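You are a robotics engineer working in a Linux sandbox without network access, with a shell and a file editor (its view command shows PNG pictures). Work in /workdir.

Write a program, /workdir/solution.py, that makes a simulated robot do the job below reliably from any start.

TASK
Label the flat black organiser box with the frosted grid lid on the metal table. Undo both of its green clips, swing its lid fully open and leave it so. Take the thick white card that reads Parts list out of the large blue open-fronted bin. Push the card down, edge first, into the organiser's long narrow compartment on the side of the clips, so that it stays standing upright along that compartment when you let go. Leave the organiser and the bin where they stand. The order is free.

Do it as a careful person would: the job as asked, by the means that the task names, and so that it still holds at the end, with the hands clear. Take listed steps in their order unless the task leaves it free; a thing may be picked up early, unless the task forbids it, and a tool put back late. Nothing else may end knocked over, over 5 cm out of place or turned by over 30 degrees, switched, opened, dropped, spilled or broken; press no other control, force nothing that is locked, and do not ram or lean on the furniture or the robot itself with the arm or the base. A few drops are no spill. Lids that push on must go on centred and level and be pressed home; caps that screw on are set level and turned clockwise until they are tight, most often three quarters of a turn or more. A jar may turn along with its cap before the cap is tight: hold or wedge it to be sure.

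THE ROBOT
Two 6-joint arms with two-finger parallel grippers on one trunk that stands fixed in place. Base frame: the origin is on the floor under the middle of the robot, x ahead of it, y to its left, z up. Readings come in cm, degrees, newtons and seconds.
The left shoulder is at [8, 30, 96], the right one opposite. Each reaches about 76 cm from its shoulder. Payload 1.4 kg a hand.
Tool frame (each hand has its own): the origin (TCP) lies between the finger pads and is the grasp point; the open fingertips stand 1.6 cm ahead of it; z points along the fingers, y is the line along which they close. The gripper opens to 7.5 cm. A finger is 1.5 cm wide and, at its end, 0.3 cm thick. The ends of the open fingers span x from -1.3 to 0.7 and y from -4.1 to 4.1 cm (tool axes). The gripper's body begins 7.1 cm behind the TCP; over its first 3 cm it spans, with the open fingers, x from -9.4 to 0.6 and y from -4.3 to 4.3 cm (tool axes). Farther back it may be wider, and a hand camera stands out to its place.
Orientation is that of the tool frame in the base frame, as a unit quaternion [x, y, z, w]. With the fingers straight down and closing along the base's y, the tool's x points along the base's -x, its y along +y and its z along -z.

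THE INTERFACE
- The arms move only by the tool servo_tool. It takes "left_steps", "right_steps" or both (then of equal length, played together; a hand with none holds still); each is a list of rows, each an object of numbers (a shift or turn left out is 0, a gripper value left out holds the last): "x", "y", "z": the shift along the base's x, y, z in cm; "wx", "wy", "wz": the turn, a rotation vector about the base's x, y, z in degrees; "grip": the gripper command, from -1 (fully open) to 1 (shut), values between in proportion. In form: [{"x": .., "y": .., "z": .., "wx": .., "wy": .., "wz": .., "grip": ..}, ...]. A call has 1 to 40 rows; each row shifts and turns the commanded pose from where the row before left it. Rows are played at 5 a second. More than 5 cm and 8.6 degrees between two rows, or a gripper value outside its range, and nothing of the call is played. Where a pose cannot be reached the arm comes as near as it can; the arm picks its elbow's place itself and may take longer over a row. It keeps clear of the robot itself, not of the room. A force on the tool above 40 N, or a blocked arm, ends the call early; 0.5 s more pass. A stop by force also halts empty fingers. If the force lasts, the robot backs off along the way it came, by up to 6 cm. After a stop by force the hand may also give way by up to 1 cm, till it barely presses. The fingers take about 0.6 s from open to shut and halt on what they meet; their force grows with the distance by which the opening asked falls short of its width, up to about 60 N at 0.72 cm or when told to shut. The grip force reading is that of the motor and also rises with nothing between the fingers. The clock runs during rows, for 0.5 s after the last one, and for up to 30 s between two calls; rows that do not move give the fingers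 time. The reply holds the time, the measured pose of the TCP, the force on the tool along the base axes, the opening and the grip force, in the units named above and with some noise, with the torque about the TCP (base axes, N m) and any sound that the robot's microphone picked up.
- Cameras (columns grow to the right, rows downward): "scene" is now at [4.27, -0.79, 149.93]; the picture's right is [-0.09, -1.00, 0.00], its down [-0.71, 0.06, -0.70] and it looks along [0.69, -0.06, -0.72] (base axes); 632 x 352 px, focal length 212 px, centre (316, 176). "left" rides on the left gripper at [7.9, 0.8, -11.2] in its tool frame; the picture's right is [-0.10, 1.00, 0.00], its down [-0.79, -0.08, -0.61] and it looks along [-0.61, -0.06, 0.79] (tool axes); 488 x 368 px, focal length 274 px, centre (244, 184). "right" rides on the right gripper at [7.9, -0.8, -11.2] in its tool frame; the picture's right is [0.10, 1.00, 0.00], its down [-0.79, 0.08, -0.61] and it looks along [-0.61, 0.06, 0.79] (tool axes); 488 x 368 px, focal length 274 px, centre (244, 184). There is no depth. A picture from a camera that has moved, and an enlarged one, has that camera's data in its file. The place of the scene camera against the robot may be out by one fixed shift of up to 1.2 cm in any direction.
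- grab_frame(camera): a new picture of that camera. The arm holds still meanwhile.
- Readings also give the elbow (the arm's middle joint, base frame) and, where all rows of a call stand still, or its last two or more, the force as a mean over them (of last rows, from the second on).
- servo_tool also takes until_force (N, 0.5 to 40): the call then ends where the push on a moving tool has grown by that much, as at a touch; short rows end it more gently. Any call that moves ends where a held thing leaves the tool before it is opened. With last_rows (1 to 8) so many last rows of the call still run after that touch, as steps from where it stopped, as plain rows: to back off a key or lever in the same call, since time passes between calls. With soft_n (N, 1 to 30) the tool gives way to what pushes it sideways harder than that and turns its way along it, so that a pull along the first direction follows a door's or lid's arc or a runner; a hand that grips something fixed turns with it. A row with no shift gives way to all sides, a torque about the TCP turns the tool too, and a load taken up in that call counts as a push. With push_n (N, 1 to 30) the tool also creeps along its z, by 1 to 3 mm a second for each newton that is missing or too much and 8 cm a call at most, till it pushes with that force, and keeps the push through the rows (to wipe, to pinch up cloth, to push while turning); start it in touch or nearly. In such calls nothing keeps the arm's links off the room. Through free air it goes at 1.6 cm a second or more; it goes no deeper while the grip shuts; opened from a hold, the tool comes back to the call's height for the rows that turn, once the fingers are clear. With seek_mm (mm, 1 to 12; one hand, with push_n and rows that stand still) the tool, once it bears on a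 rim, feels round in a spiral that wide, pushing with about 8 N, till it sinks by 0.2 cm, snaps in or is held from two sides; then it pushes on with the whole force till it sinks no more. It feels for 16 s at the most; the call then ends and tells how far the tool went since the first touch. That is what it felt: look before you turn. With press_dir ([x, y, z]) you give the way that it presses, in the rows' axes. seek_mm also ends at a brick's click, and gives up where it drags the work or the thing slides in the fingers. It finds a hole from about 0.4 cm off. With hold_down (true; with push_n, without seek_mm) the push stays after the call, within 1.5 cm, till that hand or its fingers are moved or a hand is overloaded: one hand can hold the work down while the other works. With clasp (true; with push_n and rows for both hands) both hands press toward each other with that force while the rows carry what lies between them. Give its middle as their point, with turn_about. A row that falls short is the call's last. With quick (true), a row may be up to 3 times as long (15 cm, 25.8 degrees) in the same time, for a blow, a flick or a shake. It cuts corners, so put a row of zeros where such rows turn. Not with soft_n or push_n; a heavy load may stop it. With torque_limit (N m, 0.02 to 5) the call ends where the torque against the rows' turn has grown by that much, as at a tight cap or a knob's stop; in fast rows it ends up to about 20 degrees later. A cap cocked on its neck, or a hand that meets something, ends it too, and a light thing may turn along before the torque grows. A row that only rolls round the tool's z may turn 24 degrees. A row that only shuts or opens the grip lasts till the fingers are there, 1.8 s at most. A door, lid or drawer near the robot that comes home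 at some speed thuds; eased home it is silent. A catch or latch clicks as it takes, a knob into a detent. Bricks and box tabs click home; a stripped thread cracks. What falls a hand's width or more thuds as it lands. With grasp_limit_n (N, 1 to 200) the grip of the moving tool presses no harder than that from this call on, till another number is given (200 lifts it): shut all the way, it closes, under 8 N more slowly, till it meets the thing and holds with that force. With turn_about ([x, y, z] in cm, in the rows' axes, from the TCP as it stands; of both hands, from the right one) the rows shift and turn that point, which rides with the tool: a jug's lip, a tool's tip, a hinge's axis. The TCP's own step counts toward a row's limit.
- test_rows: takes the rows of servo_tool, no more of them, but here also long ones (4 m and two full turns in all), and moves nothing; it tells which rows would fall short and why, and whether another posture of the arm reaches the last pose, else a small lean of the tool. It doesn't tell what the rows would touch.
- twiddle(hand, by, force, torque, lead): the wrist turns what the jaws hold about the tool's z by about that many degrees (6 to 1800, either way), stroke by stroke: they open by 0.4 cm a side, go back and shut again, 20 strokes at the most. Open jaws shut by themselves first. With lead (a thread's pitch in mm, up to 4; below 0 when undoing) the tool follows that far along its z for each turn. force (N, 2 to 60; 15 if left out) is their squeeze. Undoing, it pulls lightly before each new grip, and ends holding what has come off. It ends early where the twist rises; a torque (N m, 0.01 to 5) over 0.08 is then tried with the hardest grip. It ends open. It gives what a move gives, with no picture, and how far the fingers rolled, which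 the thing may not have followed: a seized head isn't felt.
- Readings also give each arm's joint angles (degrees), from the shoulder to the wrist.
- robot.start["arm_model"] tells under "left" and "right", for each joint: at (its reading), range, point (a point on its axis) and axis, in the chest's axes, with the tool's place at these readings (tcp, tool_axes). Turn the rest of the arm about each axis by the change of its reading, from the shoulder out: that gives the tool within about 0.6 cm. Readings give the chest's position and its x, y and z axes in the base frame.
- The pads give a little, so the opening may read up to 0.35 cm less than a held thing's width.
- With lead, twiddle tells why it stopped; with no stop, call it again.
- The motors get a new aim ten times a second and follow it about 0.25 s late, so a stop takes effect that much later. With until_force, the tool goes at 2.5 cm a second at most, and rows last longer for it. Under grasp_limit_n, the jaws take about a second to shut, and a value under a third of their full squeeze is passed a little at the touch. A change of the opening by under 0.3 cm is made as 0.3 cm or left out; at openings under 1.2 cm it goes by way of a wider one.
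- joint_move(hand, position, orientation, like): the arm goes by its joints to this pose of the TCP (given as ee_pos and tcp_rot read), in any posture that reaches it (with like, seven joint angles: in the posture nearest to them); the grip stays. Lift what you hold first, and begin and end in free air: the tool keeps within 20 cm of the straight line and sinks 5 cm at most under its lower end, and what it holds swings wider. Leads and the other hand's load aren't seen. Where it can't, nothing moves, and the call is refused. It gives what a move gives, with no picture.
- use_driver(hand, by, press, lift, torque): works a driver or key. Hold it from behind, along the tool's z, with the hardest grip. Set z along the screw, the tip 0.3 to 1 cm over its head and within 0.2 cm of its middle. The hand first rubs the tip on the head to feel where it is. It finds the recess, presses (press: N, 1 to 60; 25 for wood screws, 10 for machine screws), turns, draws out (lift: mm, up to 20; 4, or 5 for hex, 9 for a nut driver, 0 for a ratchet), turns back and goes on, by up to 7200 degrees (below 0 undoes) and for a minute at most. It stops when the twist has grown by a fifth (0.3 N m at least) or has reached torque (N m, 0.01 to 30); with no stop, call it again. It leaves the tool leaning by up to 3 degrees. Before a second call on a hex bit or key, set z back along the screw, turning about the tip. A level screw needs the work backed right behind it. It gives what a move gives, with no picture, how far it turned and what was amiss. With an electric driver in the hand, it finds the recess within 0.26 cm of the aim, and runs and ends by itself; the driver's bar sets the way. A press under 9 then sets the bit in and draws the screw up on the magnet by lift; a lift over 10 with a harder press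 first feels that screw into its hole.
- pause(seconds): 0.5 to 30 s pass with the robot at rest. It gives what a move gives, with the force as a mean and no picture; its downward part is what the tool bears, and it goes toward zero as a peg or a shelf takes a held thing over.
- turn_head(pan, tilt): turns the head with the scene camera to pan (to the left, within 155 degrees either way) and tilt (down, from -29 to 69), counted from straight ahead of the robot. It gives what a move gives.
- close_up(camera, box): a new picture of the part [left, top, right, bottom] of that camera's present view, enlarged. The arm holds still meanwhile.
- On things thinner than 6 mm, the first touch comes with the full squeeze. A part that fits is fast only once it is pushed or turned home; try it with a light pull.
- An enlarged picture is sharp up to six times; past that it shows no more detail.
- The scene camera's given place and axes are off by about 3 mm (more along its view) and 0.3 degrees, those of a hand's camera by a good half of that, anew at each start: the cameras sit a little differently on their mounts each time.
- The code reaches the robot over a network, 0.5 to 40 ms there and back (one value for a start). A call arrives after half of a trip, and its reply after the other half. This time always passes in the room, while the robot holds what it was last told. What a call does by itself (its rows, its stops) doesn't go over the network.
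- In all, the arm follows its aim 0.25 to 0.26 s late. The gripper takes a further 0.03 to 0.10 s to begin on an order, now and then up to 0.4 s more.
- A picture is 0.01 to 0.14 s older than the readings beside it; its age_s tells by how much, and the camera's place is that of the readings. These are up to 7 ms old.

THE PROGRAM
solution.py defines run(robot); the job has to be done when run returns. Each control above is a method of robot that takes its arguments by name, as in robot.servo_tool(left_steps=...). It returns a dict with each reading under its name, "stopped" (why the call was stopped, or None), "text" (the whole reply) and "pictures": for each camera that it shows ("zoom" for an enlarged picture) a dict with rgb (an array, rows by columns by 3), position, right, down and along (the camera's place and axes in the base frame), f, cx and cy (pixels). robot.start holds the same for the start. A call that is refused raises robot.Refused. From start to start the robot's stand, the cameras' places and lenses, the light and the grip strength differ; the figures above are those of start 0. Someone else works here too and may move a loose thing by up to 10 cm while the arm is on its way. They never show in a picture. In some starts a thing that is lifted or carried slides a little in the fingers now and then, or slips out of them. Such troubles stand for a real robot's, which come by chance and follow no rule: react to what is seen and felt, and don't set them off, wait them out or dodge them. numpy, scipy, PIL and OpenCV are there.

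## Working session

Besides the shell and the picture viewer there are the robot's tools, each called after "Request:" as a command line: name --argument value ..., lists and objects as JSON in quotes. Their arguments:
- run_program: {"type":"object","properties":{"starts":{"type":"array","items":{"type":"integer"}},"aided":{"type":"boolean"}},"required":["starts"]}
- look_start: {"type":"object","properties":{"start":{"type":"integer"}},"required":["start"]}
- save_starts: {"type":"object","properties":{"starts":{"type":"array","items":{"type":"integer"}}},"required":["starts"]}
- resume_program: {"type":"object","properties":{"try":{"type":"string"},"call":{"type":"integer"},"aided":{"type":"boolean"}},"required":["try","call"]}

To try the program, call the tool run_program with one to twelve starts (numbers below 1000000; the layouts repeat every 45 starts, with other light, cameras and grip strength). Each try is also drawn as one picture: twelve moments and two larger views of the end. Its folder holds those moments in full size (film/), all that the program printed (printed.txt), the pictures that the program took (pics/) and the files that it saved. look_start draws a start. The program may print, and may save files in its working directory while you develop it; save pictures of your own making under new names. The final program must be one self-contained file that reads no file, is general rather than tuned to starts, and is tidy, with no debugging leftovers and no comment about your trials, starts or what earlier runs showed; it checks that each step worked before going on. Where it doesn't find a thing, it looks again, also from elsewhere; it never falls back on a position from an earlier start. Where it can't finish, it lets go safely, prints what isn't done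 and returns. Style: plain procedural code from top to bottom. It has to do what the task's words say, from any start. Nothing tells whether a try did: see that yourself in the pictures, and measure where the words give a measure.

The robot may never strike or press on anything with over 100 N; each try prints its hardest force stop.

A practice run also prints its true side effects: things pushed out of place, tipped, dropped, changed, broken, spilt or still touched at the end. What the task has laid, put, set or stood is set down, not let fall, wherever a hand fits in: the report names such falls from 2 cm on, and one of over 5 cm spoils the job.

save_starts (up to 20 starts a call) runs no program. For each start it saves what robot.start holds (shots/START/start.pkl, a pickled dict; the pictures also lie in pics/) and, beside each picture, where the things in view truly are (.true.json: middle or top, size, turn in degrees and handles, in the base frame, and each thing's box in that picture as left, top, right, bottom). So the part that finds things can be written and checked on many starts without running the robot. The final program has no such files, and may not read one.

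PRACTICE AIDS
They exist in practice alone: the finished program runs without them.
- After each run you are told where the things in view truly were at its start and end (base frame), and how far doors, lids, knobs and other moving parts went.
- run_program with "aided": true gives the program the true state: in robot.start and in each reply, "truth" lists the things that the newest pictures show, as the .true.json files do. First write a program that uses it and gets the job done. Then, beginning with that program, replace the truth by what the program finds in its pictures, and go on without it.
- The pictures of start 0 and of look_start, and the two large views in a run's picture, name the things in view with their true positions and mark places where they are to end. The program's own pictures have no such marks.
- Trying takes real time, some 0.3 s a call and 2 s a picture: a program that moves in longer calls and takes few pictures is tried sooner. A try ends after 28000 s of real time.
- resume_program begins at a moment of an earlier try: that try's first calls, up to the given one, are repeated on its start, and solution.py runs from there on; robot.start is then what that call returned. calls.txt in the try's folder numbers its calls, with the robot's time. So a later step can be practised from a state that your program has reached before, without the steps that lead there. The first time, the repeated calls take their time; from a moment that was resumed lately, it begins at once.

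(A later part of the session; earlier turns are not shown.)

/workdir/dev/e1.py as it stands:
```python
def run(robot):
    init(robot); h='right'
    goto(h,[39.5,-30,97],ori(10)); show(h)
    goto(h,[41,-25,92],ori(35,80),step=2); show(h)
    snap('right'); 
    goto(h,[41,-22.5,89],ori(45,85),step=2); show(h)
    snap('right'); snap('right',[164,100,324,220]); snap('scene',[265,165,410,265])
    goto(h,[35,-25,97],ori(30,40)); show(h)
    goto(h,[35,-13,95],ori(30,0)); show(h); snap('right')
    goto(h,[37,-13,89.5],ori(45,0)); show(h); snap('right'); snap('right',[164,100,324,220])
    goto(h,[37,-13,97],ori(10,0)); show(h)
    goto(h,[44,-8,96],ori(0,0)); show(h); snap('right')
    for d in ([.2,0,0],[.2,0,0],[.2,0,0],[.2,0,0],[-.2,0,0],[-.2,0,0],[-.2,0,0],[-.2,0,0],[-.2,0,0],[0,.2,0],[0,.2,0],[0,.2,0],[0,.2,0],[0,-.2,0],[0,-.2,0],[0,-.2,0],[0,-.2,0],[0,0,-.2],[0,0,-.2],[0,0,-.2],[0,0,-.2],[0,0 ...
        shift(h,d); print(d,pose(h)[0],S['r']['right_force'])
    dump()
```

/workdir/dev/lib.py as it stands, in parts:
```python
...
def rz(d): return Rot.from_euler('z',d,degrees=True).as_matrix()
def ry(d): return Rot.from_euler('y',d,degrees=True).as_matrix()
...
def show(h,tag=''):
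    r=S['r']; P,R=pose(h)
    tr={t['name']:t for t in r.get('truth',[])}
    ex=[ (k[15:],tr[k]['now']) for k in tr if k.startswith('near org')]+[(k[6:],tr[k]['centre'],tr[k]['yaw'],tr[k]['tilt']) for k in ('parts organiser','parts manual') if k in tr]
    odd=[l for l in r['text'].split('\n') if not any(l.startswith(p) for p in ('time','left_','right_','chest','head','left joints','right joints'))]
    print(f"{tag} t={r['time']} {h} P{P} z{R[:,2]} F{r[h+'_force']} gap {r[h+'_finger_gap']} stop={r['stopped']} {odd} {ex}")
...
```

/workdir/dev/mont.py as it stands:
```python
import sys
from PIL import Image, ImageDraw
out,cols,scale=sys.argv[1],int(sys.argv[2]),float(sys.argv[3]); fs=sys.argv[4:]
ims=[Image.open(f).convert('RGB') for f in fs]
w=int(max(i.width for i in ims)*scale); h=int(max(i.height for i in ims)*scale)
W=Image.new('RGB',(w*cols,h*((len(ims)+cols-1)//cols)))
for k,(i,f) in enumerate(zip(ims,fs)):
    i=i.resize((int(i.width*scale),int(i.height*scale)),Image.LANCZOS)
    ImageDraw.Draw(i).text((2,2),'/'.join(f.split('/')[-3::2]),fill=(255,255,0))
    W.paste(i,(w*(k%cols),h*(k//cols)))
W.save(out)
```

View /workdir/tmp/a.png

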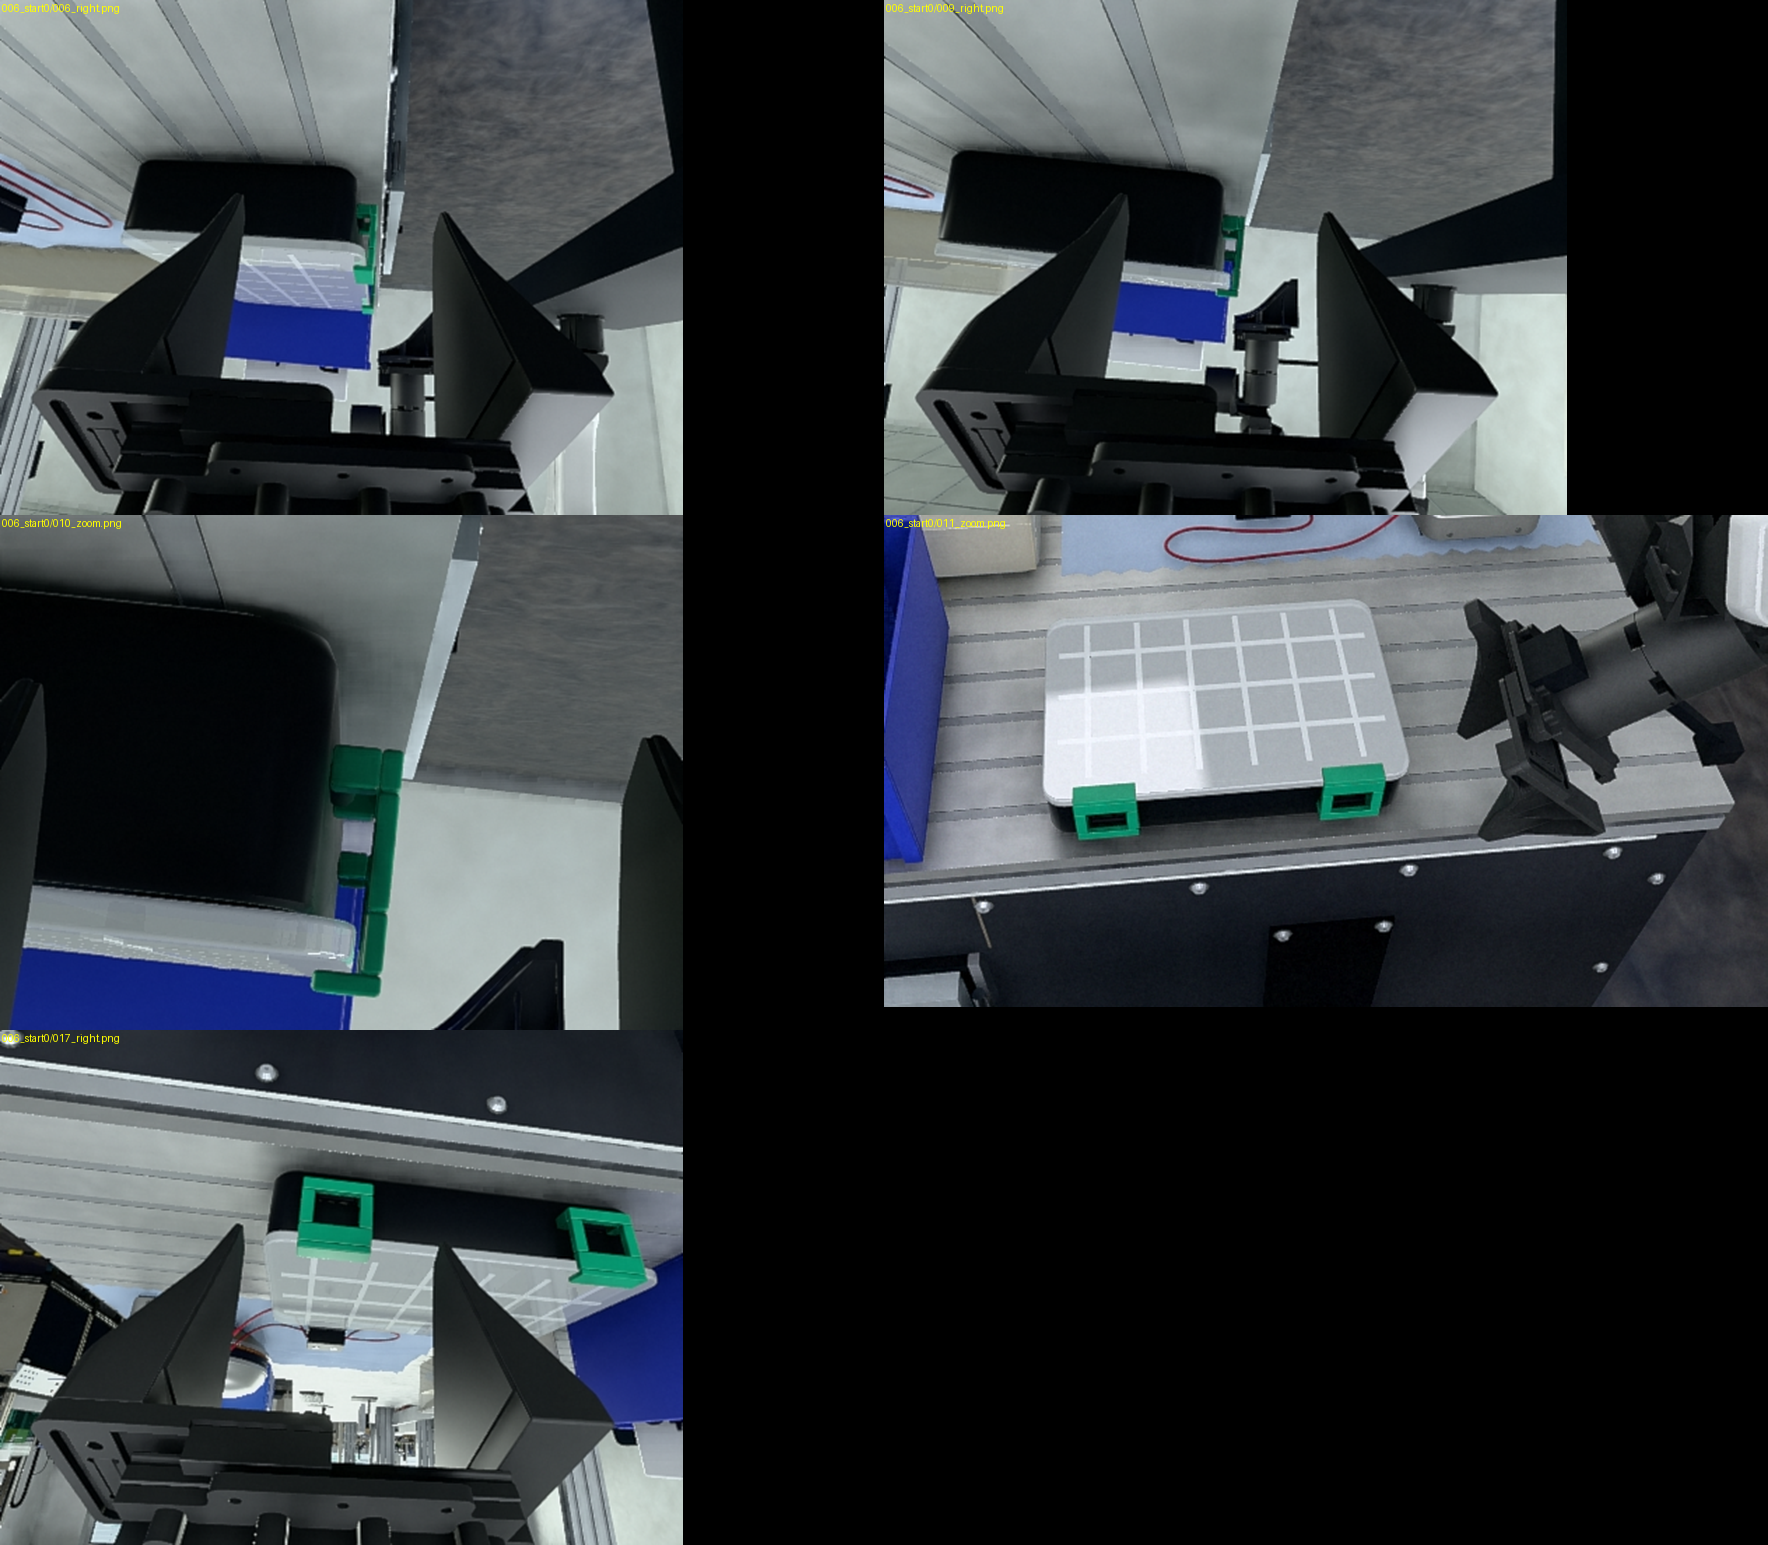

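```bash
cd /workdir; python3 -c "
import json
for t in json.load(open('shots/12/pics/000_scene.true.json'))['things']: print(t)
"; sed -i "s/if k.startswith('near org')\]/if k.startswith('near org') and 'now' in tr[k]]/" dev/lib.py; cat dev/lib.py dev/e1.py > solution.py
```

```text
{'name': 'near organiser front clip', 'centre': [45.7, -18.0, 89.3], 'handles': [[45.7, -18.0, 91.1]], 'moves': 'turns', 'axis': [0.0, -1.0, 0.0], 'pivot': [46.4, -18.0, 87.2], 'now': 0.0, 'shut_open': [0.0, 75.0], 'box': [301, 149, 314, 164]}
{'name': 'near organiser rear clip', 'centre': [45.7, -2.0, 89.3], 'handles': [[45.7, -2.0, 91.1]], 'moves': 'turns', 'axis': [0.0, -1.0, 0.0], 'pivot': [46.4, -2.0, 87.2], 'now': 0.0, 'shut_open': [0.0, 75.0], 'box': [252, 166, 268, 180]}
{'name': 'near organiser lid', 'centre': [53.6, -10.0, 90.4], 'handles': [[46.2, -10.0, 90.5]], 'moves': 'turns', 'axis': [0.0, 1.0, 0.0], 'pivot': [61.4, -10.0, 90.3], 'now': -0.0, 'shut_open': [0.0, 105.0], 'box': [236, 120, 318, 174]}
{'name': 'parts manual', 'centre': [56.0, 13.9, 93.6], 'size': [1.2, 15.0, 16.5], 'yaw': -90.0, 'tilt': 0, 'foot_top_z': [85.4, 101.9], 'box': [178, 119, 206, 173]}
{'name': 'near organiser compartment', 'top': [50.3, -10.0, 85.4], 'size': [5.8, 22.4], 'yaw': 0.0}
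{'name': 'parts organiser', 'centre': [54.0, -10.0, 87.5], 'size': [14.8, 24.0, 5.0], 'yaw': 0.0, 'tilt': 0, 'foot_top_z': [85.0, 90.0], 'box': [247, 152, 317, 181]}
{'name': 'stacking bin', 'centre': [56.0, 22.0, 91.2], 'size': [23.1, 21.0, 12.5], 'yaw': -90.0, 'tilt': 0, 'foot_top_z': [85.0, 97.5], 'box': [128, 121, 224, 215]}
{'name': 'front pull cord', 'centre': [73.7, -17.5, 86.1], 'corners': [[72.7, -29.5, 92.5], [74.8, -7.7, 85.2], [72.9, -7.7, 85.2], [72.7, -29.5, 92.5]], 'top_z': 92.5, 'box': [255, 91, 309, 122]}
{'name': 'lid pull block', 'centre': [78.5, -16.2, 86.8], 'size': [5.0, 3.8, 3.4], 'yaw': -90.0, 'tilt': 0, 'foot_top_z': [85.1, 88.5], 'box': [266, 95, 281, 111]}
{'name': 'cabinet latch', 'centre': [42.6, 59.7, 59.5], 'handles': [[40.2, 59.0, 59.5]], 'moves': 'turns', 'axis': [1.0, 0.0, 0.0], 'pivot': [41.5, 59.0, 59.5], 'now': -0.0, 'shut_open': [0.0, 90.0]}
{'name': 'rear pull cord', 'centre': [80.5, -16.0, 86.2], 'corners': [[84.0, -6.8, 85.2], [80.5, -5.5, 85.2], [74.4, -29.2, 92.5], [74.4, -29.2, 92.5]], 'top_z': 92.5, 'box': [245, 88, 307, 111]}
{'name': 'control cabinet door', 'centre': [43.0, 37.1, 47.0], 'handles': [[40.4, 59.0, 59.5]], 'moves': 'turns', 'axis': [0.0, 0.0, 1.0], 'pivot': [43.0, 9.8, 0.0], 'now': 0.0, 'shut_open': [0.0, 115.0], 'box': [65, 216, 265, 302]}
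```

Request:
run_program --starts '[0]' --aided true

```text
start 0: the program ran to its end; ended at 40 s after 52 calls; force stops 0; side effects: none; picture: runs/007_start0/film.png
truly, at the start (base frame, cm): near organiser front clip middle [40.7, -13.0, 89.3], turned to 0.0 degrees (shut 0.0, open 75.0); near organiser rear clip middle [40.7, 3.0, 89.3], turned to 0.0 degrees (shut 0.0, open 75.0); near organiser lid middle [48.6, -5.0, 90.4], turned to -0.0 degrees (shut 0.0, open 105.0); parts manual middle [51.0, 18.9, 93.6], turned -90.0 degrees; stacking bin middle [51.0, 27.0, 91.2], turned -90.0 degrees; parts organiser middle [49.0, -5.0, 87.5], turned 0.0 degrees; front pull cord middle [68.7, -12.5, 86.1]; lid pull block middle [73.5, -11.2, 86.8], turned -90.0 degrees; waffle iron lid middle [79.5, -29.6, 92.5], turned to -0.0 degrees (shut 0.0, open 100.0); waffle iron middle [79.9, -29.6, 87.7], turned -90.0 degrees; rear pull cord middle [75.5, -11.0, 86.2]; browning dial middle [80.5, -29.6, 95.4], turned to 0.0 degrees (shut 0.0, open 240.0); paper towel middle [82.8, -29.0, 85.0], its own corners [[65.8, -18.0, 85.0], [65.8, -40.0, 85.0], [99.8, -40.0, 85.0], [99.8, -18.0, 85.0]], 100% lying open; round flask middle [71.8, 44.5, 91.8], turned -90.0 degrees; control cabinet door middle [38.0, 42.1, 47.0], turned to 0.0 degrees (shut 0.0, open 115.0)
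truly, at the end (base frame, cm): near organiser front clip middle [40.7, -13.0, 89.3], turned to 0.0 degrees (shut 0.0, open 75.0); near organiser rear clip middle [40.7, 3.0, 89.3], turned to 0.0 degrees (shut 0.0, open 75.0); near organiser lid middle [48.6, -5.0, 90.4], turned to -0.0 degrees (shut 0.0, open 105.0); parts manual middle [51.0, 18.9, 93.6], turned -90.0 degrees; parts organiser middle [49.0, -5.0, 87.5], turned 0.0 degrees; stacking bin middle [51.0, 27.0, 91.2], turned -90.0 degrees; front pull cord middle [68.7, -12.5, 86.1]; lid pull block middle [73.5, -11.2, 86.8], turned -90.0 degrees; rear pull cord middle [75.5, -11.0, 86.2]; waffle iron lid middle [79.5, -29.6, 92.5], turned to -0.0 degrees (shut 0.0, open 100.0); browning dial middle [80.5, -29.6, 95.4], turned to 0.0 degrees (shut 0.0, open 240.0); waffle iron middle [79.9, -29.6, 87.7], turned -90.0 degrees; round flask middle [71.8, 44.5, 91.8], turned -90.0 degrees; control cabinet door middle [38.0, 42.1, 47.0], turned to 0.0 degrees (shut 0.0, open 115.0); paper towel middle [85.4, -6.9, 85.1], its own corners [[66.0, 6.6, 85.2], [66.0, -20.4, 85.1], [104.9, -20.3, 85.0], [104.6, 6.6, 85.4]], 100% lying open
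truly, parts that move: near organiser front clip turns from 0 (shut) to 75 (open) degrees: 0 at the start, 0 to 0 on the way, 0 at the end; near organiser rear clip turns from 0 (shut) to 75 (open) degrees: 0 at the start, 0 to 0 on the way, 0 at the end; near organiser lid turns from 0 (shut) to 105 (open) degrees: -0 at the start, -0 to -0 on the way, -0 at the end; waffle iron lid turns from 0 (shut) to 100 (open) degrees: -0 at the start, -0 to -0 on the way, -0 at the end; browning dial turns from 0 (shut) to 240 (open) degrees: 0 at the start, 0 to 0 on the way, 0 at the end; control cabinet door turns from 0 (shut) to 115 (open) degrees: 0 at the start, 0 to 0 on the way, 0 at the end
 P[ 35.04 -13.    95.31] z[ 0.5  -0.01 -0.86] F[-0.4, -1.1, 1.1] gap 7.51 stop=None [] [('front clip', 0.0), ('rear clip', 0.0), ('lid', -0.0), ('organiser', [49.0, -5.0, 87.5], 0.0, 0), ('manual', [51.0, 18.9, 93.6], -90.0, 0)]
 t=15.3 right P[ 36.76 -13.09  89.11] z[ 0.7  -0.01 -0.71] F[2.8, 1.5, 0.5] gap 7.51 stop=None [] [('front clip', 0.0), ('rear clip', 0.0), ('lid', -0.0), ('organiser', [49.0, -5.0, 87.5], 0.0, 0), ('manual', [51.0, 18.9, 93.6], -90.0, 0)]
 t=17.8 right P[ 37.05 -13.    96.98] z[ 0.17  0.   -0.99] F[-5.1, -2.1, -1.7] gap 7.51 stop=None [] [('front clip', 0.0), ('rear clip', 0.0), ('lid', -0.0), ('organiser', [49.0, -5.0, 87.5], 0.0, 0), ('manual', [51.0, 18.9, 93.6], -90.0, 0)]
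 t=19.8 right P[42.59 -8.98 96.36] z[ 0.04  0.   -1.  ] F[-3.7, -1.8, -1.0] gap 7.51 stop=None ['right hand out of reach, approached as far as the arm can: row 1 (row 1: joint 4 at its end (1 is at the shoulder); short by 1.6 cm and 2.0 degrees)'] [('front clip', 0.0), ('rear clip', 0.0), ('lid', -0.0), ('organiser', [49.0, -5.0, 87.5], 0.0, 0), ('manual', [51.0, 18.9, 93.6], -90.0, 0)]
[0.2, 0, 0] [42.69 -8.93 96.24] [-5.7, -2.5, -1.8]
[0.2, 0, 0] [42.8  -9.04 96.22] [-4.0, -1.3, -1.2]
[0.2, 0, 0] [43.06 -9.16 96.06] [-11.3, -4.4, -5.5]
[0.2, 0, 0] [43.23 -9.17 96.07] [-3.6, -1.9, -1.6]
[-0.2, 0, 0] [43.23 -9.16 96.08] [3.7, 2.3, 2.4]
[-0.2, 0, 0] [43.07 -9.14 95.84] [2.5, 2.2, 1.2]
[-0.2, 0, 0] [42.89 -9.22 95.45] [4.6, 3.2, 1.2]
[-0.2, 0, 0] [42.67 -9.24 95.18] [7.2, 4.0, 1.4]
[-0.2, 0, 0] [42.53 -9.28 95.17] [6.8, 3.1, 2.2]
[0, 0.2, 0] [42.47 -9.21 95.17] [0.1, -0.7, -1.2]
[0, 0.2, 0] [42.58 -8.9  95.62] [3.7, 2.7, 1.6]
[0, 0.2, 0] [42.51 -8.73 95.71] [-4.5, -4.1, -3.6]
[0, 0.2, 0] [42.53 -8.59 95.83] [-5.6, -3.1, -2.5]
[0, -0.2, 0] [42.61 -8.62 95.93] [-2.4, -1.4, -0.6]
[0, -0.2, 0] [42.55 -8.73 95.76] [6.7, 3.1, 2.5]
[0, -0.2, 0] [42.43 -8.92 95.47] [7.1, 4.5, 3.2]
[0, -0.2, 0] [42.29 -9.04 95.18] [4.2, 4.3, 2.0]
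[0, 0, -0.2] [42.32 -9.04 95.06] [5.2, 3.7, 1.5]
[0, 0, -0.2] [42.32 -9.06 94.82] [5.7, 3.7, 2.0]
[0, 0, -0.2] [42.31 -9.03 94.7 ] [6.3, 4.6, 1.8]
[0, 0, -0.2] [42.29 -9.06 94.45] [7.6, 4.0, 1.7]
[0, 0, 0.2] [42.23 -8.99 94.56] [-6.7, -4.2, -3.8]
[0, 0, 0.2] [42.43 -9.   95.03] [-2.4, -0.5, -2.6]
[0, 0, 0.2] [42.41 -9.04 95.24] [-3.6, -1.2, -2.5]
[0, 0, 0.2] [42.43 -8.98 95.64] [-4.7, -2.3, -3.1]
[0, 0, 0.2] [42.41 -9.05 95.72] [-5.8, -2.5, -4.1]
[0, 0, 0] [42.41 -9.04 95.72] [-3.4, -1.8, -2.4]
[0, 0, 0] [42.41 -9.04 95.72] [-3.5, -1.5, -3.9]
```

```bash
cd /workdir; ls runs/007_start0 runs/007_start0/pics; python3 dev/mont.py tmp/a.png 2 1.9 $(ls runs/007_start0/pics/*.png | grep -v 000_ | tail -3)
```

```text
runs/007_start0:
calls.txt
film
film.png
log.pkl
pics
printed.txt
solution.py

runs/007_start0/pics:
000_left.json
000_left.png
000_right.json
000_right.png
000_scene.json
000_scene.png
006_right.json
006_right.png
009_right.json
009_right.png
010_zoom.json
010_zoom.png
011_zoom.json
011_zoom.png
017_right.json
017_right.png
020_right.json
020_right.png
021_zoom.json
021_zoom.png
027_right.json
027_right.png
```

View /workdir/tmp/a.png

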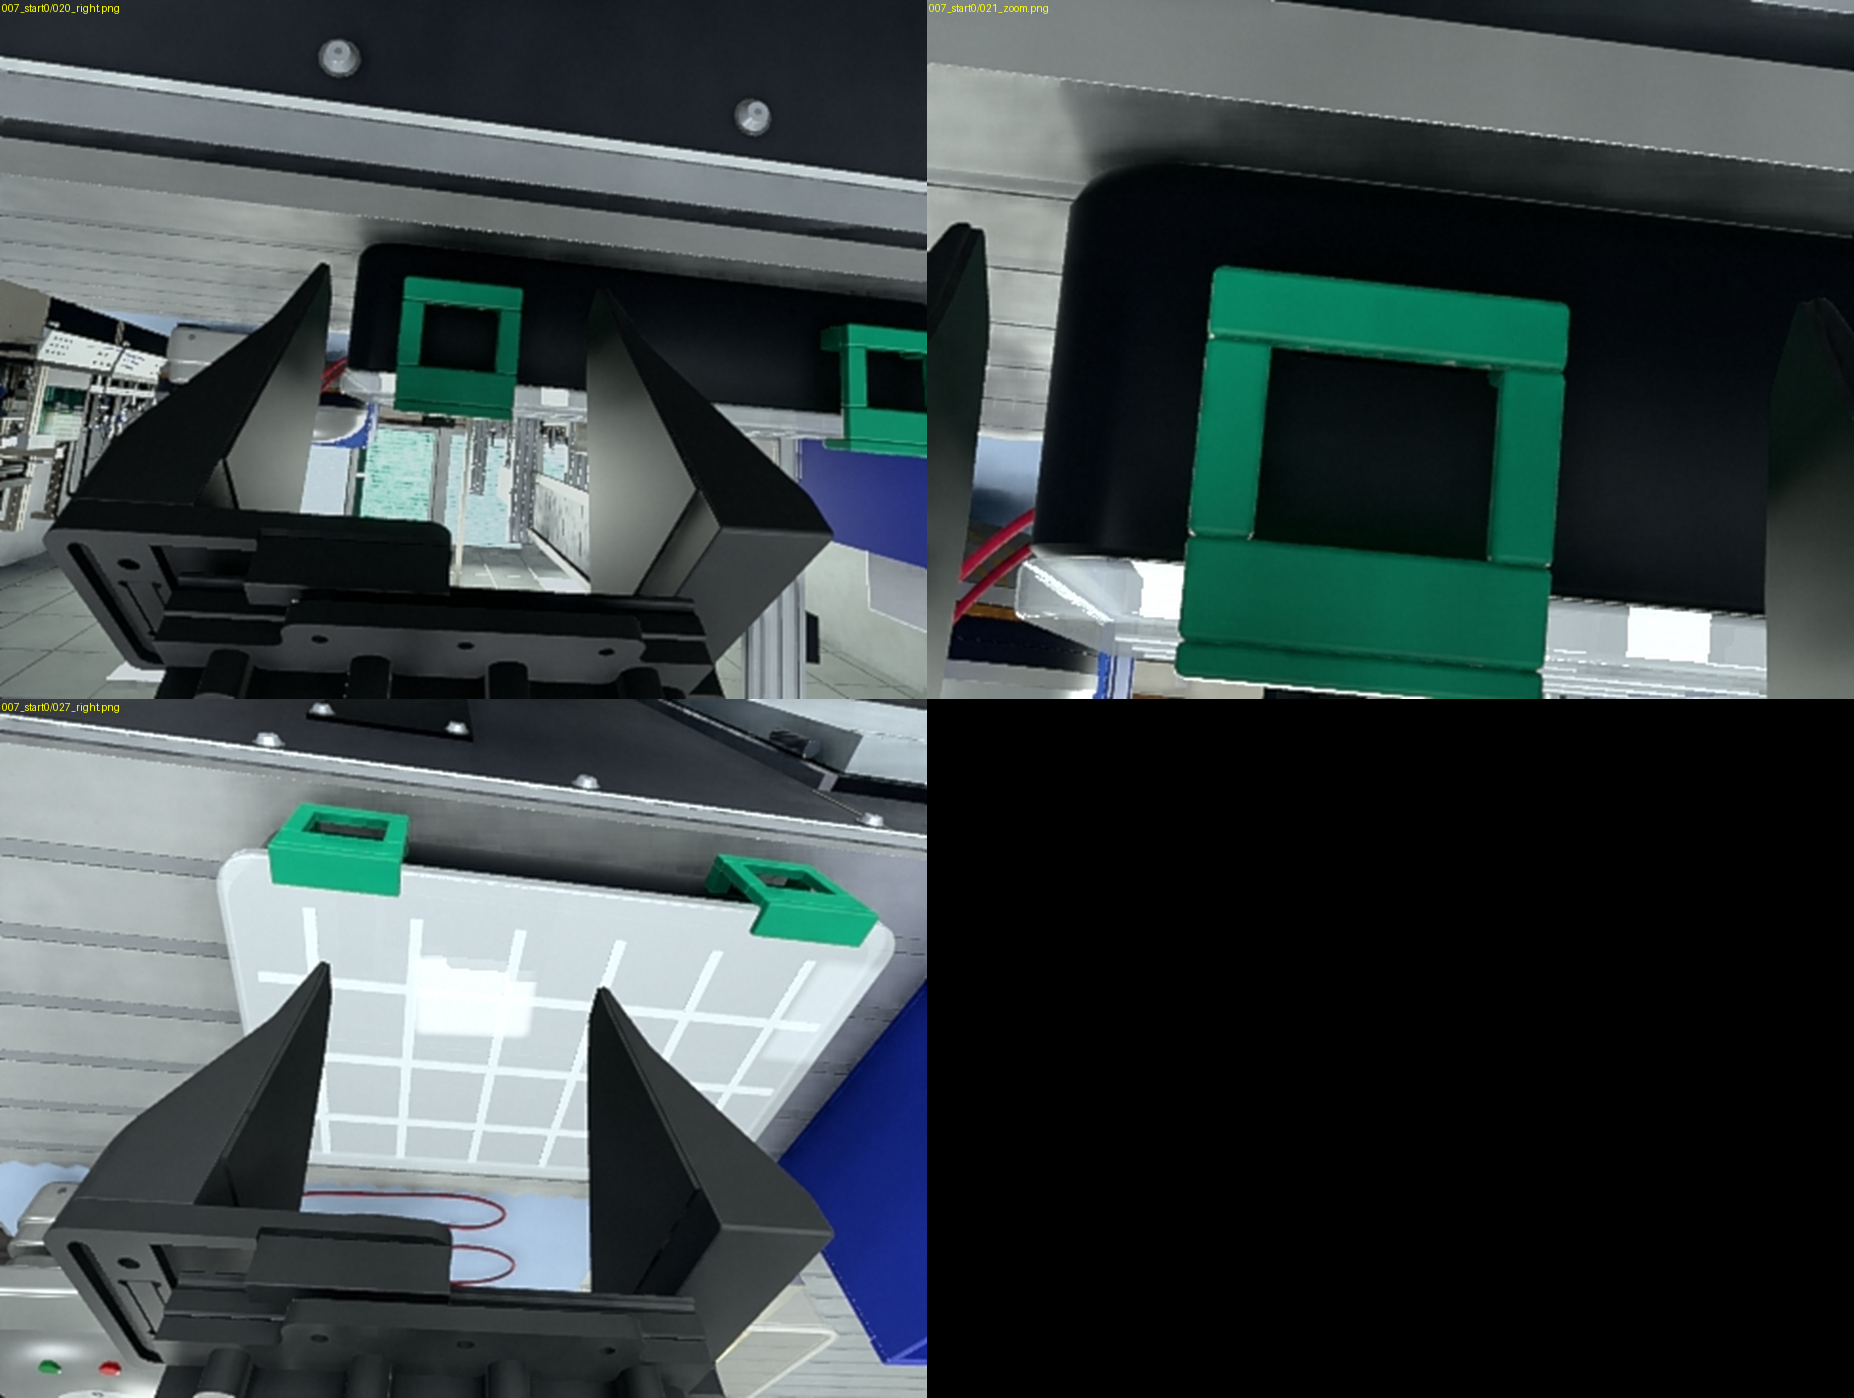

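```bash
cd /workdir; cat > dev/cal1.py <<'EOF'
import numpy as np, cv2, pickle, itertools
from scipy.spatial.transform import Rotation as Rot
from scipy.optimize import least_squares
from scipy.ndimage import map_coordinates, gaussian_filter
np.set_printoptions(precision=3,suppress=True,linewidth=170)
L=pickle.load(open('runs/007_start0/log.pkl','rb'))
for i,l in enumerate(L):
    p=l['pic']; im=p['rgb']
    cv2.imwrite(f'tmp/L{i}.png',cv2.resize(im[:,:,::-1],None,fx=3,fy=3,interpolation=cv2.INTER_CUBIC))
    print(i,l['cam'],p['f'],p['cx'],p['cy'],p['position'])
EOF
python3 dev/cal1.py
```

```text
0 right 274.1 244.0 184.0 [ 39.52 -37.88  96.9 ]
1 right 274.1 244.0 184.0 [ 40.48 -36.04  91.25]
2 right 835.9 244.0 257.2 [ 40.48 -36.04  91.25]
3 scene 747.7 240.3 38.7 [  4.27  -0.79 149.93]
4 right 274.1 244.0 184.0 [ 22.42 -13.74 100.98]
5 right 274.1 244.0 184.0 [ 23.13 -13.83  91.5 ]
6 right 835.9 244.0 257.2 [ 23.13 -13.83  91.5 ]
7 right 274.1 244.0 184.0 [ 34.1   -9.77 107.17]
```

View /workdir/tmp/L3.png

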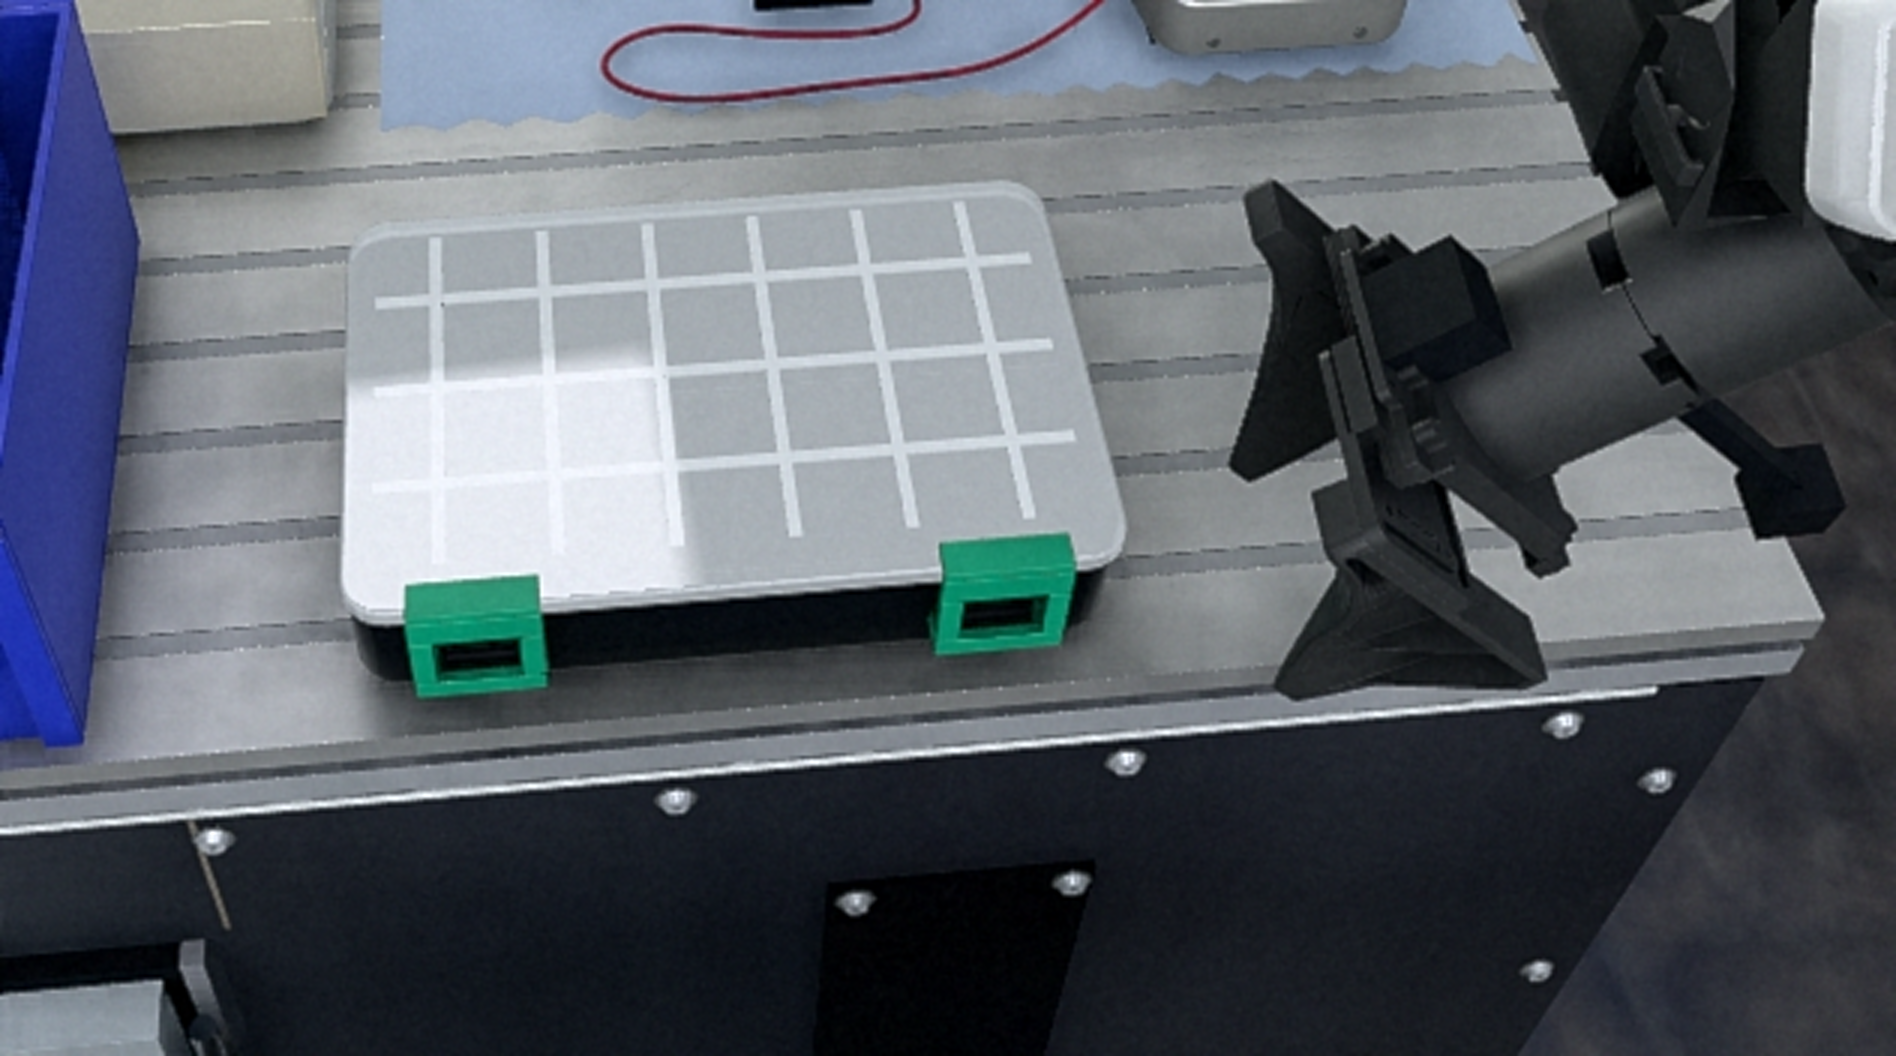

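```bash
cd /workdir; cat > dev/cal2.py <<'EOF'
import numpy as np, cv2, pickle, itertools
from scipy.spatial.transform import Rotation as Rot
from scipy.optimize import least_squares
from scipy.ndimage import map_coordinates, gaussian_filter
np.set_printoptions(precision=3,suppress=True,linewidth=170)
L=pickle.load(open('runs/007_start0/log.pkl','rb'))
O=np.array([49,-5,85.])
def proj(pic,P,c):
    R=Rot.from_rotvec(c[3:]).as_matrix()
    d=(P+O-pic['position']-c[:3])@R
    z=d@pic['along']
    return np.stack([pic['cx']+pic['f']*(d@pic['right'])/z,pic['cy']+pic['f']*(d@pic['down'])/z],-1)
names='xo th w z0 z1 z2 z3 z4 xh ww xk gy gx gx0 gz xb'.split()
g0=np.array([-8.75,.35,1.8,1.8,2.6,4.7,5.95,6.3,-7.5,1.15,-7.5,3.2,3.4,0,5.8,-7.4])
def pts(g):
    d=dict(zip(names,g)); globals().update(d)
    return d
# manual correspondences: view, pixel, function of dims
C=[]
def add(v,s,off,lst):
    for (u,w_),f in lst: C.append((v,np.array([u-off[0],w_-off[1]])/s,f))
G=lambda i,j:(lambda d:[d['gx0']+i*d['gx'],j*d['gy'],d['gz']])
K=lambda c,x,y,z:(lambda d:[d[x],c*8+(y[0]*d[y[1]]),d[z]])
add(3,3,(0,0),[((436,299),G(1,2.5)),((545,292),G(1,1.5)),((652,285),G(1,.5)),((758,277),G(1,-.5)),((864,270),G(1,-1.5)),((972,262),G(1,-2.5)),
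 ((436,388),G(0,2.5)),((548,380),G(0,1.5)),((661,372),G(0,.5)),((771,364),G(0,-.5)),((882,356),G(0,-1.5)),((992,348),G(0,-2.5)),
 ((437,484),G(-1,2.5)),((553,475),G(-1,1.5)),((670,466),G(-1,.5)),((784,458),G(-1,-.5)),((898,450),G(-1,-1.5)),((1012,441),G(-1,-2.5)),
 ((405,586),K(1,'xh',(1,'w'),'z4')),((538,575),K(1,'xh',(-1,'w'),'z4')),((416,698),K(1,'xo',(1,'w'),'z0')),((546,686),K(1,'xo',(-1,'w'),'z0')),
 ((940,543),K(-1,'xh',(1,'w'),'z4')),((1070,533),K(-1,'xh',(-1,'w'),'z4')),((937,656),K(-1,'xo',(1,'w'),'z0')),((1062,646),K(-1,'xo',(-1,'w'),'z0')),
 ((1075,566),K(-1,'xo',(-1,'w'),'z4')),((406,620),K(1,'xo',(1,'w'),'z4'))])
add(7,1.9,(0,699),[((413,992),G(-1,-1.5)),((509,1002),G(-1,-.5)),((690,1016),G(-1,1.5)),((776,1023),G(-1,2.5)),((407,1063),G(0,-1.5)),((493,1070),G(0,-.5)),((576,1077),G(0,.5)),((734,1090),G(0,2.5)),((403,1122),G(1,-1.5)),((480,1127),G(1,-.5)),((556,1132),G(1,.5)),
 ((271,884),K(-1,'xh',(-1,'w'),'z4')),((399,897),K(-1,'xh',(1,'w'),'z4')),((302,802),K(-1,'xo',(-1,'w'),'z0')),((409,815),K(-1,'xo',(1,'w'),'z0')),((268,846),K(-1,'xo',(-1,'w'),'z4')),
 ((751,935),K(1,'xh',(-1,'w'),'z4')),((862,947),K(1,'xh',(1,'w'),'z4')),((879,915),K(1,'xo',(1,'w'),'z4')),((719,854),K(1,'xo',(-1,'w'),'z0')),((818,865),K(1,'xo',(1,'w'),'z0'))])
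add(6,1.9,(927,0),[((1214,264),K(-1,'xo',(-1,'w'),'z0')),((1571,302),K(-1,'xo',(1,'w'),'z0')),((1175,677),K(-1,'xo',(-1,'w'),'z4')),((1272,346),K(-1,'xo',(-1,'ww'),'z1')),((1505,368),K(-1,'xo',(1,'ww'),'z1')),((1252,539),K(-1,'xo',(-1,'ww'),'z2')),((1489,561),K(-1,'xo',(1,'ww'),'z2')),((1178,641),K(-1,'xo',(-1,'w'),'z3')),((1545,670),K(-1,'xo',(1,'w'),'z3'))])
add(6,1.9*274.1/835.9,(0,0),[])
add(2,1.4,(0,515),[((403,752),K(-1,'xo',(-1,'w'),'z0')),((381,997),K(-1,'xo',(-1,'w'),'z4')),((311,990),K(-1,'xh',(-1,'w'),'z4')),((313,972),K(-1,'xh',(-1,'w'),'z3')),((333,744),K(-1,'xk',(-1,'w'),'z0')),((399,795),K(-1,'xo',(-1,'w'),'z1')),((388,915),K(-1,'xo',(-1,'w'),'z2')),
  ((383,750),lambda d:[d['xo']+d['th'],-8-d['w'],d['z0']])])
views=[2,3,6,7]
def res(x):
    d=dict(zip(names,x[:len(g0)])); r=[]
    cs={v:x[len(g0)+6*i:len(g0)+6*i+6] for i,v in enumerate(views)}
    for v,px,f in C: r+=list(proj(L[v]['pic'],np.array(f(d)),cs[v])-px)
    r+=list((x[:len(g0)]-g0)/1.0)
    r+=[(d['z3']+d['z4']-12.2)/.02,(d['xo']+d['xh']+16.6)/.02]
    for v in views: r+=list(cs[v][:3]/2)+list(cs[v][3:]/(.005 if v==3 else .1))
    return np.array(r)
s=least_squares(res,np.r_[g0,np.zeros(6*len(views))],loss='soft_l1')
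print(dict(zip(names,s.x.round(3).tolist())))
for i,v in enumerate(views): c=s.x[len(g0)+6*i:][:6]; print(v,c[:3],np.degrees(c[3:]))
print(s.fun[:2*len(C)].reshape(-1,2).round(1).tolist())
EOF
python3 dev/cal2.py
```

```text
{'xo': -8.904, 'th': 0.36, 'w': 1.966, 'z0': 1.879, 'z1': 2.687, 'z2': 4.802, 'z3': 5.929, 'z4': 6.271, 'xh': -7.696, 'ww': 1.277, 'xk': -7.645, 'gy': 3.59, 'gx': 3.676, 'gx0': -0.313, 'gz': 6.04, 'xb': -7.4}
2 [0.342 0.562 0.299] [ 0.749 -1.464  1.252]
3 [ 0.04  -0.159 -1.43 ] [-0.074 -0.024 -0.228]
6 [ 0.05  -0.736 -0.65 ] [ 0.048 -2.079  2.455]
7 [-0.198 -0.218 -0.039] [ 0.922 -0.431  1.073]
[[0.1, 0.3], [-0.1, 0.1], [0.2, -0.1], [0.6, 0.0], [0.8, -0.2], [0.1, -0.0], [0.2, 0.2], [0.4, 0.1], [-0.1, 0.0], [0.3, -0.0], [0.0, -0.0], [-0.1, -0.0], [0.1, -0.1], [0.3, -0.0], [-0.1, 0.0], [0.2, -0.2], [0.3, -0.4], [0.1, -0.3], [-0.5, -0.2], [-0.5, 0.0], [0.5, 0.0], [0.1, 0.5], [-0.4, 0.1], [-0.7, 0.0], [-0.6, -0.2], [-0.7, -0.3], [0.4, 0.4], [-0.9, 0.4], [-0.2, -0.7], [-0.6, -1.3], [-0.2, 0.1], [0.2, 0.6], [0.4, 0.2], [-0.2, 0.1], [-0.3, -0.1], [0.0, -0.2], [0.4, -0.1], [0.3, 0.1], [-0.3, 0.3], [0.9, 0.1], [-0.4, 0.3], [-0.5, 0.2], [0.2, 0.3], [-0.0, -0.3], [1.3, 0.4], [-0.9, 0.1], [1.9, 0.1], [0.2, -0.5], [-2.3, -0.3], [-0.2, 0.3], [0.1, 0.1], [-0.0, -1.7], [-0.6, -0.7], [-0.4, 0.1], [0.6, 0.7], [0.4, 0.0], [0.0, 0.0], [0.1, 0.4], [0.1, -0.4], [-0.5, 0.4], [0.2, 0.6], [0.2, -0.6], [-0.0, 0.5], [-0.0, 0.6], [0.0, -0.8], [0.0, -0.3]]
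```

```bash
cd /workdir; cat > dev/vis.py <<'EOF'
import itertools
from scipy.optimize import least_squares
from scipy.ndimage import map_coordinates, gaussian_filter, gaussian_filter1d
CUBE=np.array(list(itertools.product((0,1),repeat=3)))
EDGES=np.array([(a,b) for a in range(8) for b in range(a) if abs(CUBE[a]-CUBE[b]).sum()==1])
def cuboid(x,y,z): return np.array(list(itertools.product(x,y,z)),float)
CLIP_PIVOT=np.array([-7.6,0,2.2])
CLIP=np.array([cuboid((-8.9,-8.55),(-2,2),(1.85,2.67)),cuboid((-8.9,-8.55),(-2,2),(4.8,5.95)),
  cuboid((-8.9,-8.55),(-2,-1.28),(2.6,4.9)),cuboid((-8.9,-8.55),(1.28,2),(2.6,4.9)),
  cuboid((-8.9,-7.7),(-2,2),(5.93,6.28)),cuboid((-8.6,-7.65),(-2,-1.28),(1.85,2.6)),cuboid((-8.6,-7.65),(1.28,2),(1.85,2.6))])
def clips(angles):
    return np.concatenate([(CLIP-CLIP_PIVOT)@ry(-a).T+CLIP_PIVOT+[0,y,0] for a,y in zip(angles,(-8,8))])
def project(pic,pts):
    d=pts-pic['position']; z=np.maximum(d@pic['along'],1.0)
    return np.stack([pic['cx']-.5+pic['f']*(d@pic['right'])/z,pic['cy']-.5+pic['f']*(d@pic['down'])/z],-1)
def ray(pic,u,v):
    return pic['along']+pic['right']*(u+.5-pic['cx'])/pic['f']+pic['down']*(v+.5-pic['cy'])/pic['f']
def draw(pic,solids):
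    m=np.zeros(pic['rgb'].shape[:2],np.uint8)
    for px in project(pic,solids):
        cv2.fillConvexPoly(m,cv2.convexHull(np.round(px*16).astype(np.int32)),1,shift=4)
    return m
def sample(img,px,order=1):
    return map_coordinates(img,[px[...,1],px[...,0]],order=order,mode='nearest')
def green(pic):
    c=pic['rgb'].astype(np.float32)
    return np.clip(np.minimum(c[...,1]-c[...,0],4*(c[...,1]-c[...,2])+20),0,None)
def green_mask(pic):
    c=cv2.GaussianBlur(pic['rgb'],(0,0),.8).astype(np.float32)
    return ((c[...,1]>1.6*c[...,0]+15)&(c[...,1]>1.05*c[...,2])).astype(np.uint8)
def outline(pic,solids,hidden=None):
    px=project(pic,solids); mask=draw(pic,solids); h,w=mask.shape
    s,a,b,t=[],[],[],[]
    for i in range(len(solids)):
        for e0,e1 in EDGES:
            n=int(min(np.linalg.norm(px[i,e0]-px[i,e1]),300)/4)
            s+=[i]*n; a+=[e0]*n; b+=[e1]*n; t+=list((np.arange(n)+.5)/max(n,1))
    s,a,b,t=np.array(s,int),np.array(a,int),np.array(b,int),np.array(t)[:,None]
    p=project(pic,solids[s,a]*(1-t)+solids[s,b]*t)
    d=px[s,b]-px[s,a]; n=d[:,::-1]*[1,-1]/np.linalg.norm(d,axis=1,keepdims=True)
    side=sample(mask,p-1.6*n,0).astype(int)-sample(mask,p+1.6*n,0)
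    ok=(side!=0)&(p>3).all(1)&(p<[w-4,h-4]).all(1)
    if hidden is not None: ok&=sample(hidden,p,0)==0
    return s[ok],a[ok],b[ok],t[ok],p[ok],(n*side[:,None])[ok]
def fit(pic,feature,model,x0,sigma,reaches=(12,8,5,3,3),start=None,floor=4,hidden=None):
    x=np.array(x0 if start is None else start,float); x0=np.array(x0,float)
    for reach in reaches:
        s,a,b,t,p,n=outline(pic,model(x),hidden)
        if len(s)<10: return x,0.,0
        off=np.arange(-reach-2,reach+2.01,.25)
        prof=sample(feature,p[:,None]+off[None,:,None]*n[:,None])
        drop=-gaussian_filter1d(prof,3,axis=1,order=1)*4
        k=np.argmax(drop*np.exp(-.5*(off/reach)**2)**(reach>3)*(abs(off)<=reach),1)
        ok=drop[np.arange(len(k)),k]>floor
        goal=p+off[k,None]*n
        def res(x):
            c=model(x); q=project(pic,c[s,a]*(1-t)+c[s,b]*t)
            return ((q-goal)*n).sum(1)[ok]
        for _ in range(3):
            r=res(x); J=np.stack([(res(x+.01*e)-r)/.01 for e in np.eye(len(x))],1)
            wt=.25/(1+(r/(reach/4))**2)
            x=x-np.linalg.solve(J.T@(J*wt[:,None])+np.diag(1/np.square(sigma)),J.T@(r*wt)+(x-x0)/np.square(sigma))
    return x,float((abs(res(x))<1.2).sum()/len(s)),len(s)
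def best_shift(pic,mask,solids,reach):
    pad=cv2.copyMakeBorder(mask.astype(np.float32),reach,reach,reach,reach,cv2.BORDER_CONSTANT)
    sc=cv2.matchTemplate(pad,cv2.GaussianBlur(draw(pic,solids).astype(np.float32),(0,0),2),cv2.TM_CCORR)
    return np.array(cv2.minMaxLoc(sc)[3])-reach
def rotv(w): return Rot.from_rotvec(np.radians(w)).as_matrix()
def hand_fit(pic,tcp,world,feature,mask,extra=(),extra_sigma=()):
    "true = tcp + d + R (read - tcp)"
    model=lambda x:(world(x[6:])-tcp-x[:3])@rotv(x[3:6])+tcp
    x0=np.r_[np.zeros(6),extra]
    sh=best_shift(pic,mask,model(x0),70)
    dist=(model(x0).mean((0,1))-pic['position'])@pic['along']
    st=x0.copy(); st[:3]=-(pic['right']*sh[0]+pic['down']*sh[1])*dist/pic['f']
    return fit(pic,feature,model,x0,np.r_[[1.5]*3,[4]*3,extra_sigma],(20,14,10,7,5,3,3),st)+(model,)
def overlay(pic,solids,name,k=2):
    im=cv2.resize(np.ascontiguousarray(pic['rgb'][:,:,::-1]),None,fx=k,fy=k,interpolation=cv2.INTER_CUBIC)
    for q in outline(pic,solids)[4]: cv2.circle(im,tuple(np.round(((q+.5)*k-.5)*16).astype(int)),14,(0,0,255),-1,cv2.LINE_AA,4)
    cv2.imwrite(name,im)
EOF
cat > dev/t1.py <<'EOF'
exec(open('dev/lib.py').read()); exec(open('dev/vis.py').read())
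import time
L=pickle.load(open('runs/007_start0/log.pkl','rb'))
O=np.array([49,-5,85.])
for i in (0,1,4,5,7):
    l=L[i]; pic=l['pic']; tcp=np.array(l['r']['right_ee_pos']); t=time.time()
    x,q,n,model=hand_fit(pic,tcp,lambda e:clips((0,0))+O,green(pic),green_mask(pic))
    print(i,tcp,x,q,n,time.time()-t); overlay(pic,model(x),f'tmp/o{i}.png')
pic=L[3]['pic']
model=lambda x:clips((0,0))@rz(x[3]).T+x[:3]
x,q,n=fit(pic,green(pic),model,np.r_[O,0],[3,3,3,10]); print(x,q,n); overlay(pic,model(x),'tmp/o3.png')
EOF
python3 dev/t1.py; python3 dev/mont.py tmp/a.png 2 .75 tmp/o[0-7].png
```

```text
0 [ 41.15 -25.01  92.38] [ 0.16  0.32  0.04  2.25 -0.79  0.89] 0.9047619047619048 105 0.06842303276062012
1 [ 41.   -22.52  88.97] [-0.04 -0.05  0.41  1.63 -1.82  0.15] 0.9719626168224299 107 0.05104827880859375
4 [ 35.04 -13.    95.31] [-0.13 -0.11 -0.2   0.74 -0.83  2.48] 0.9289617486338798 183 0.04610586166381836
5 [ 36.76 -13.09  89.11] [ 0.01 -0.09 -0.08 -0.39 -1.09  1.23] 0.8679245283018868 265 0.05074453353881836
7 [42.59 -8.98 96.36] [-0.13  0.16  0.18  0.67  0.01  1.07] 0.918918918918919 148 0.041350603103637695
[48.91 -4.61 86.49  0.19] 0.9295774647887324 142
```

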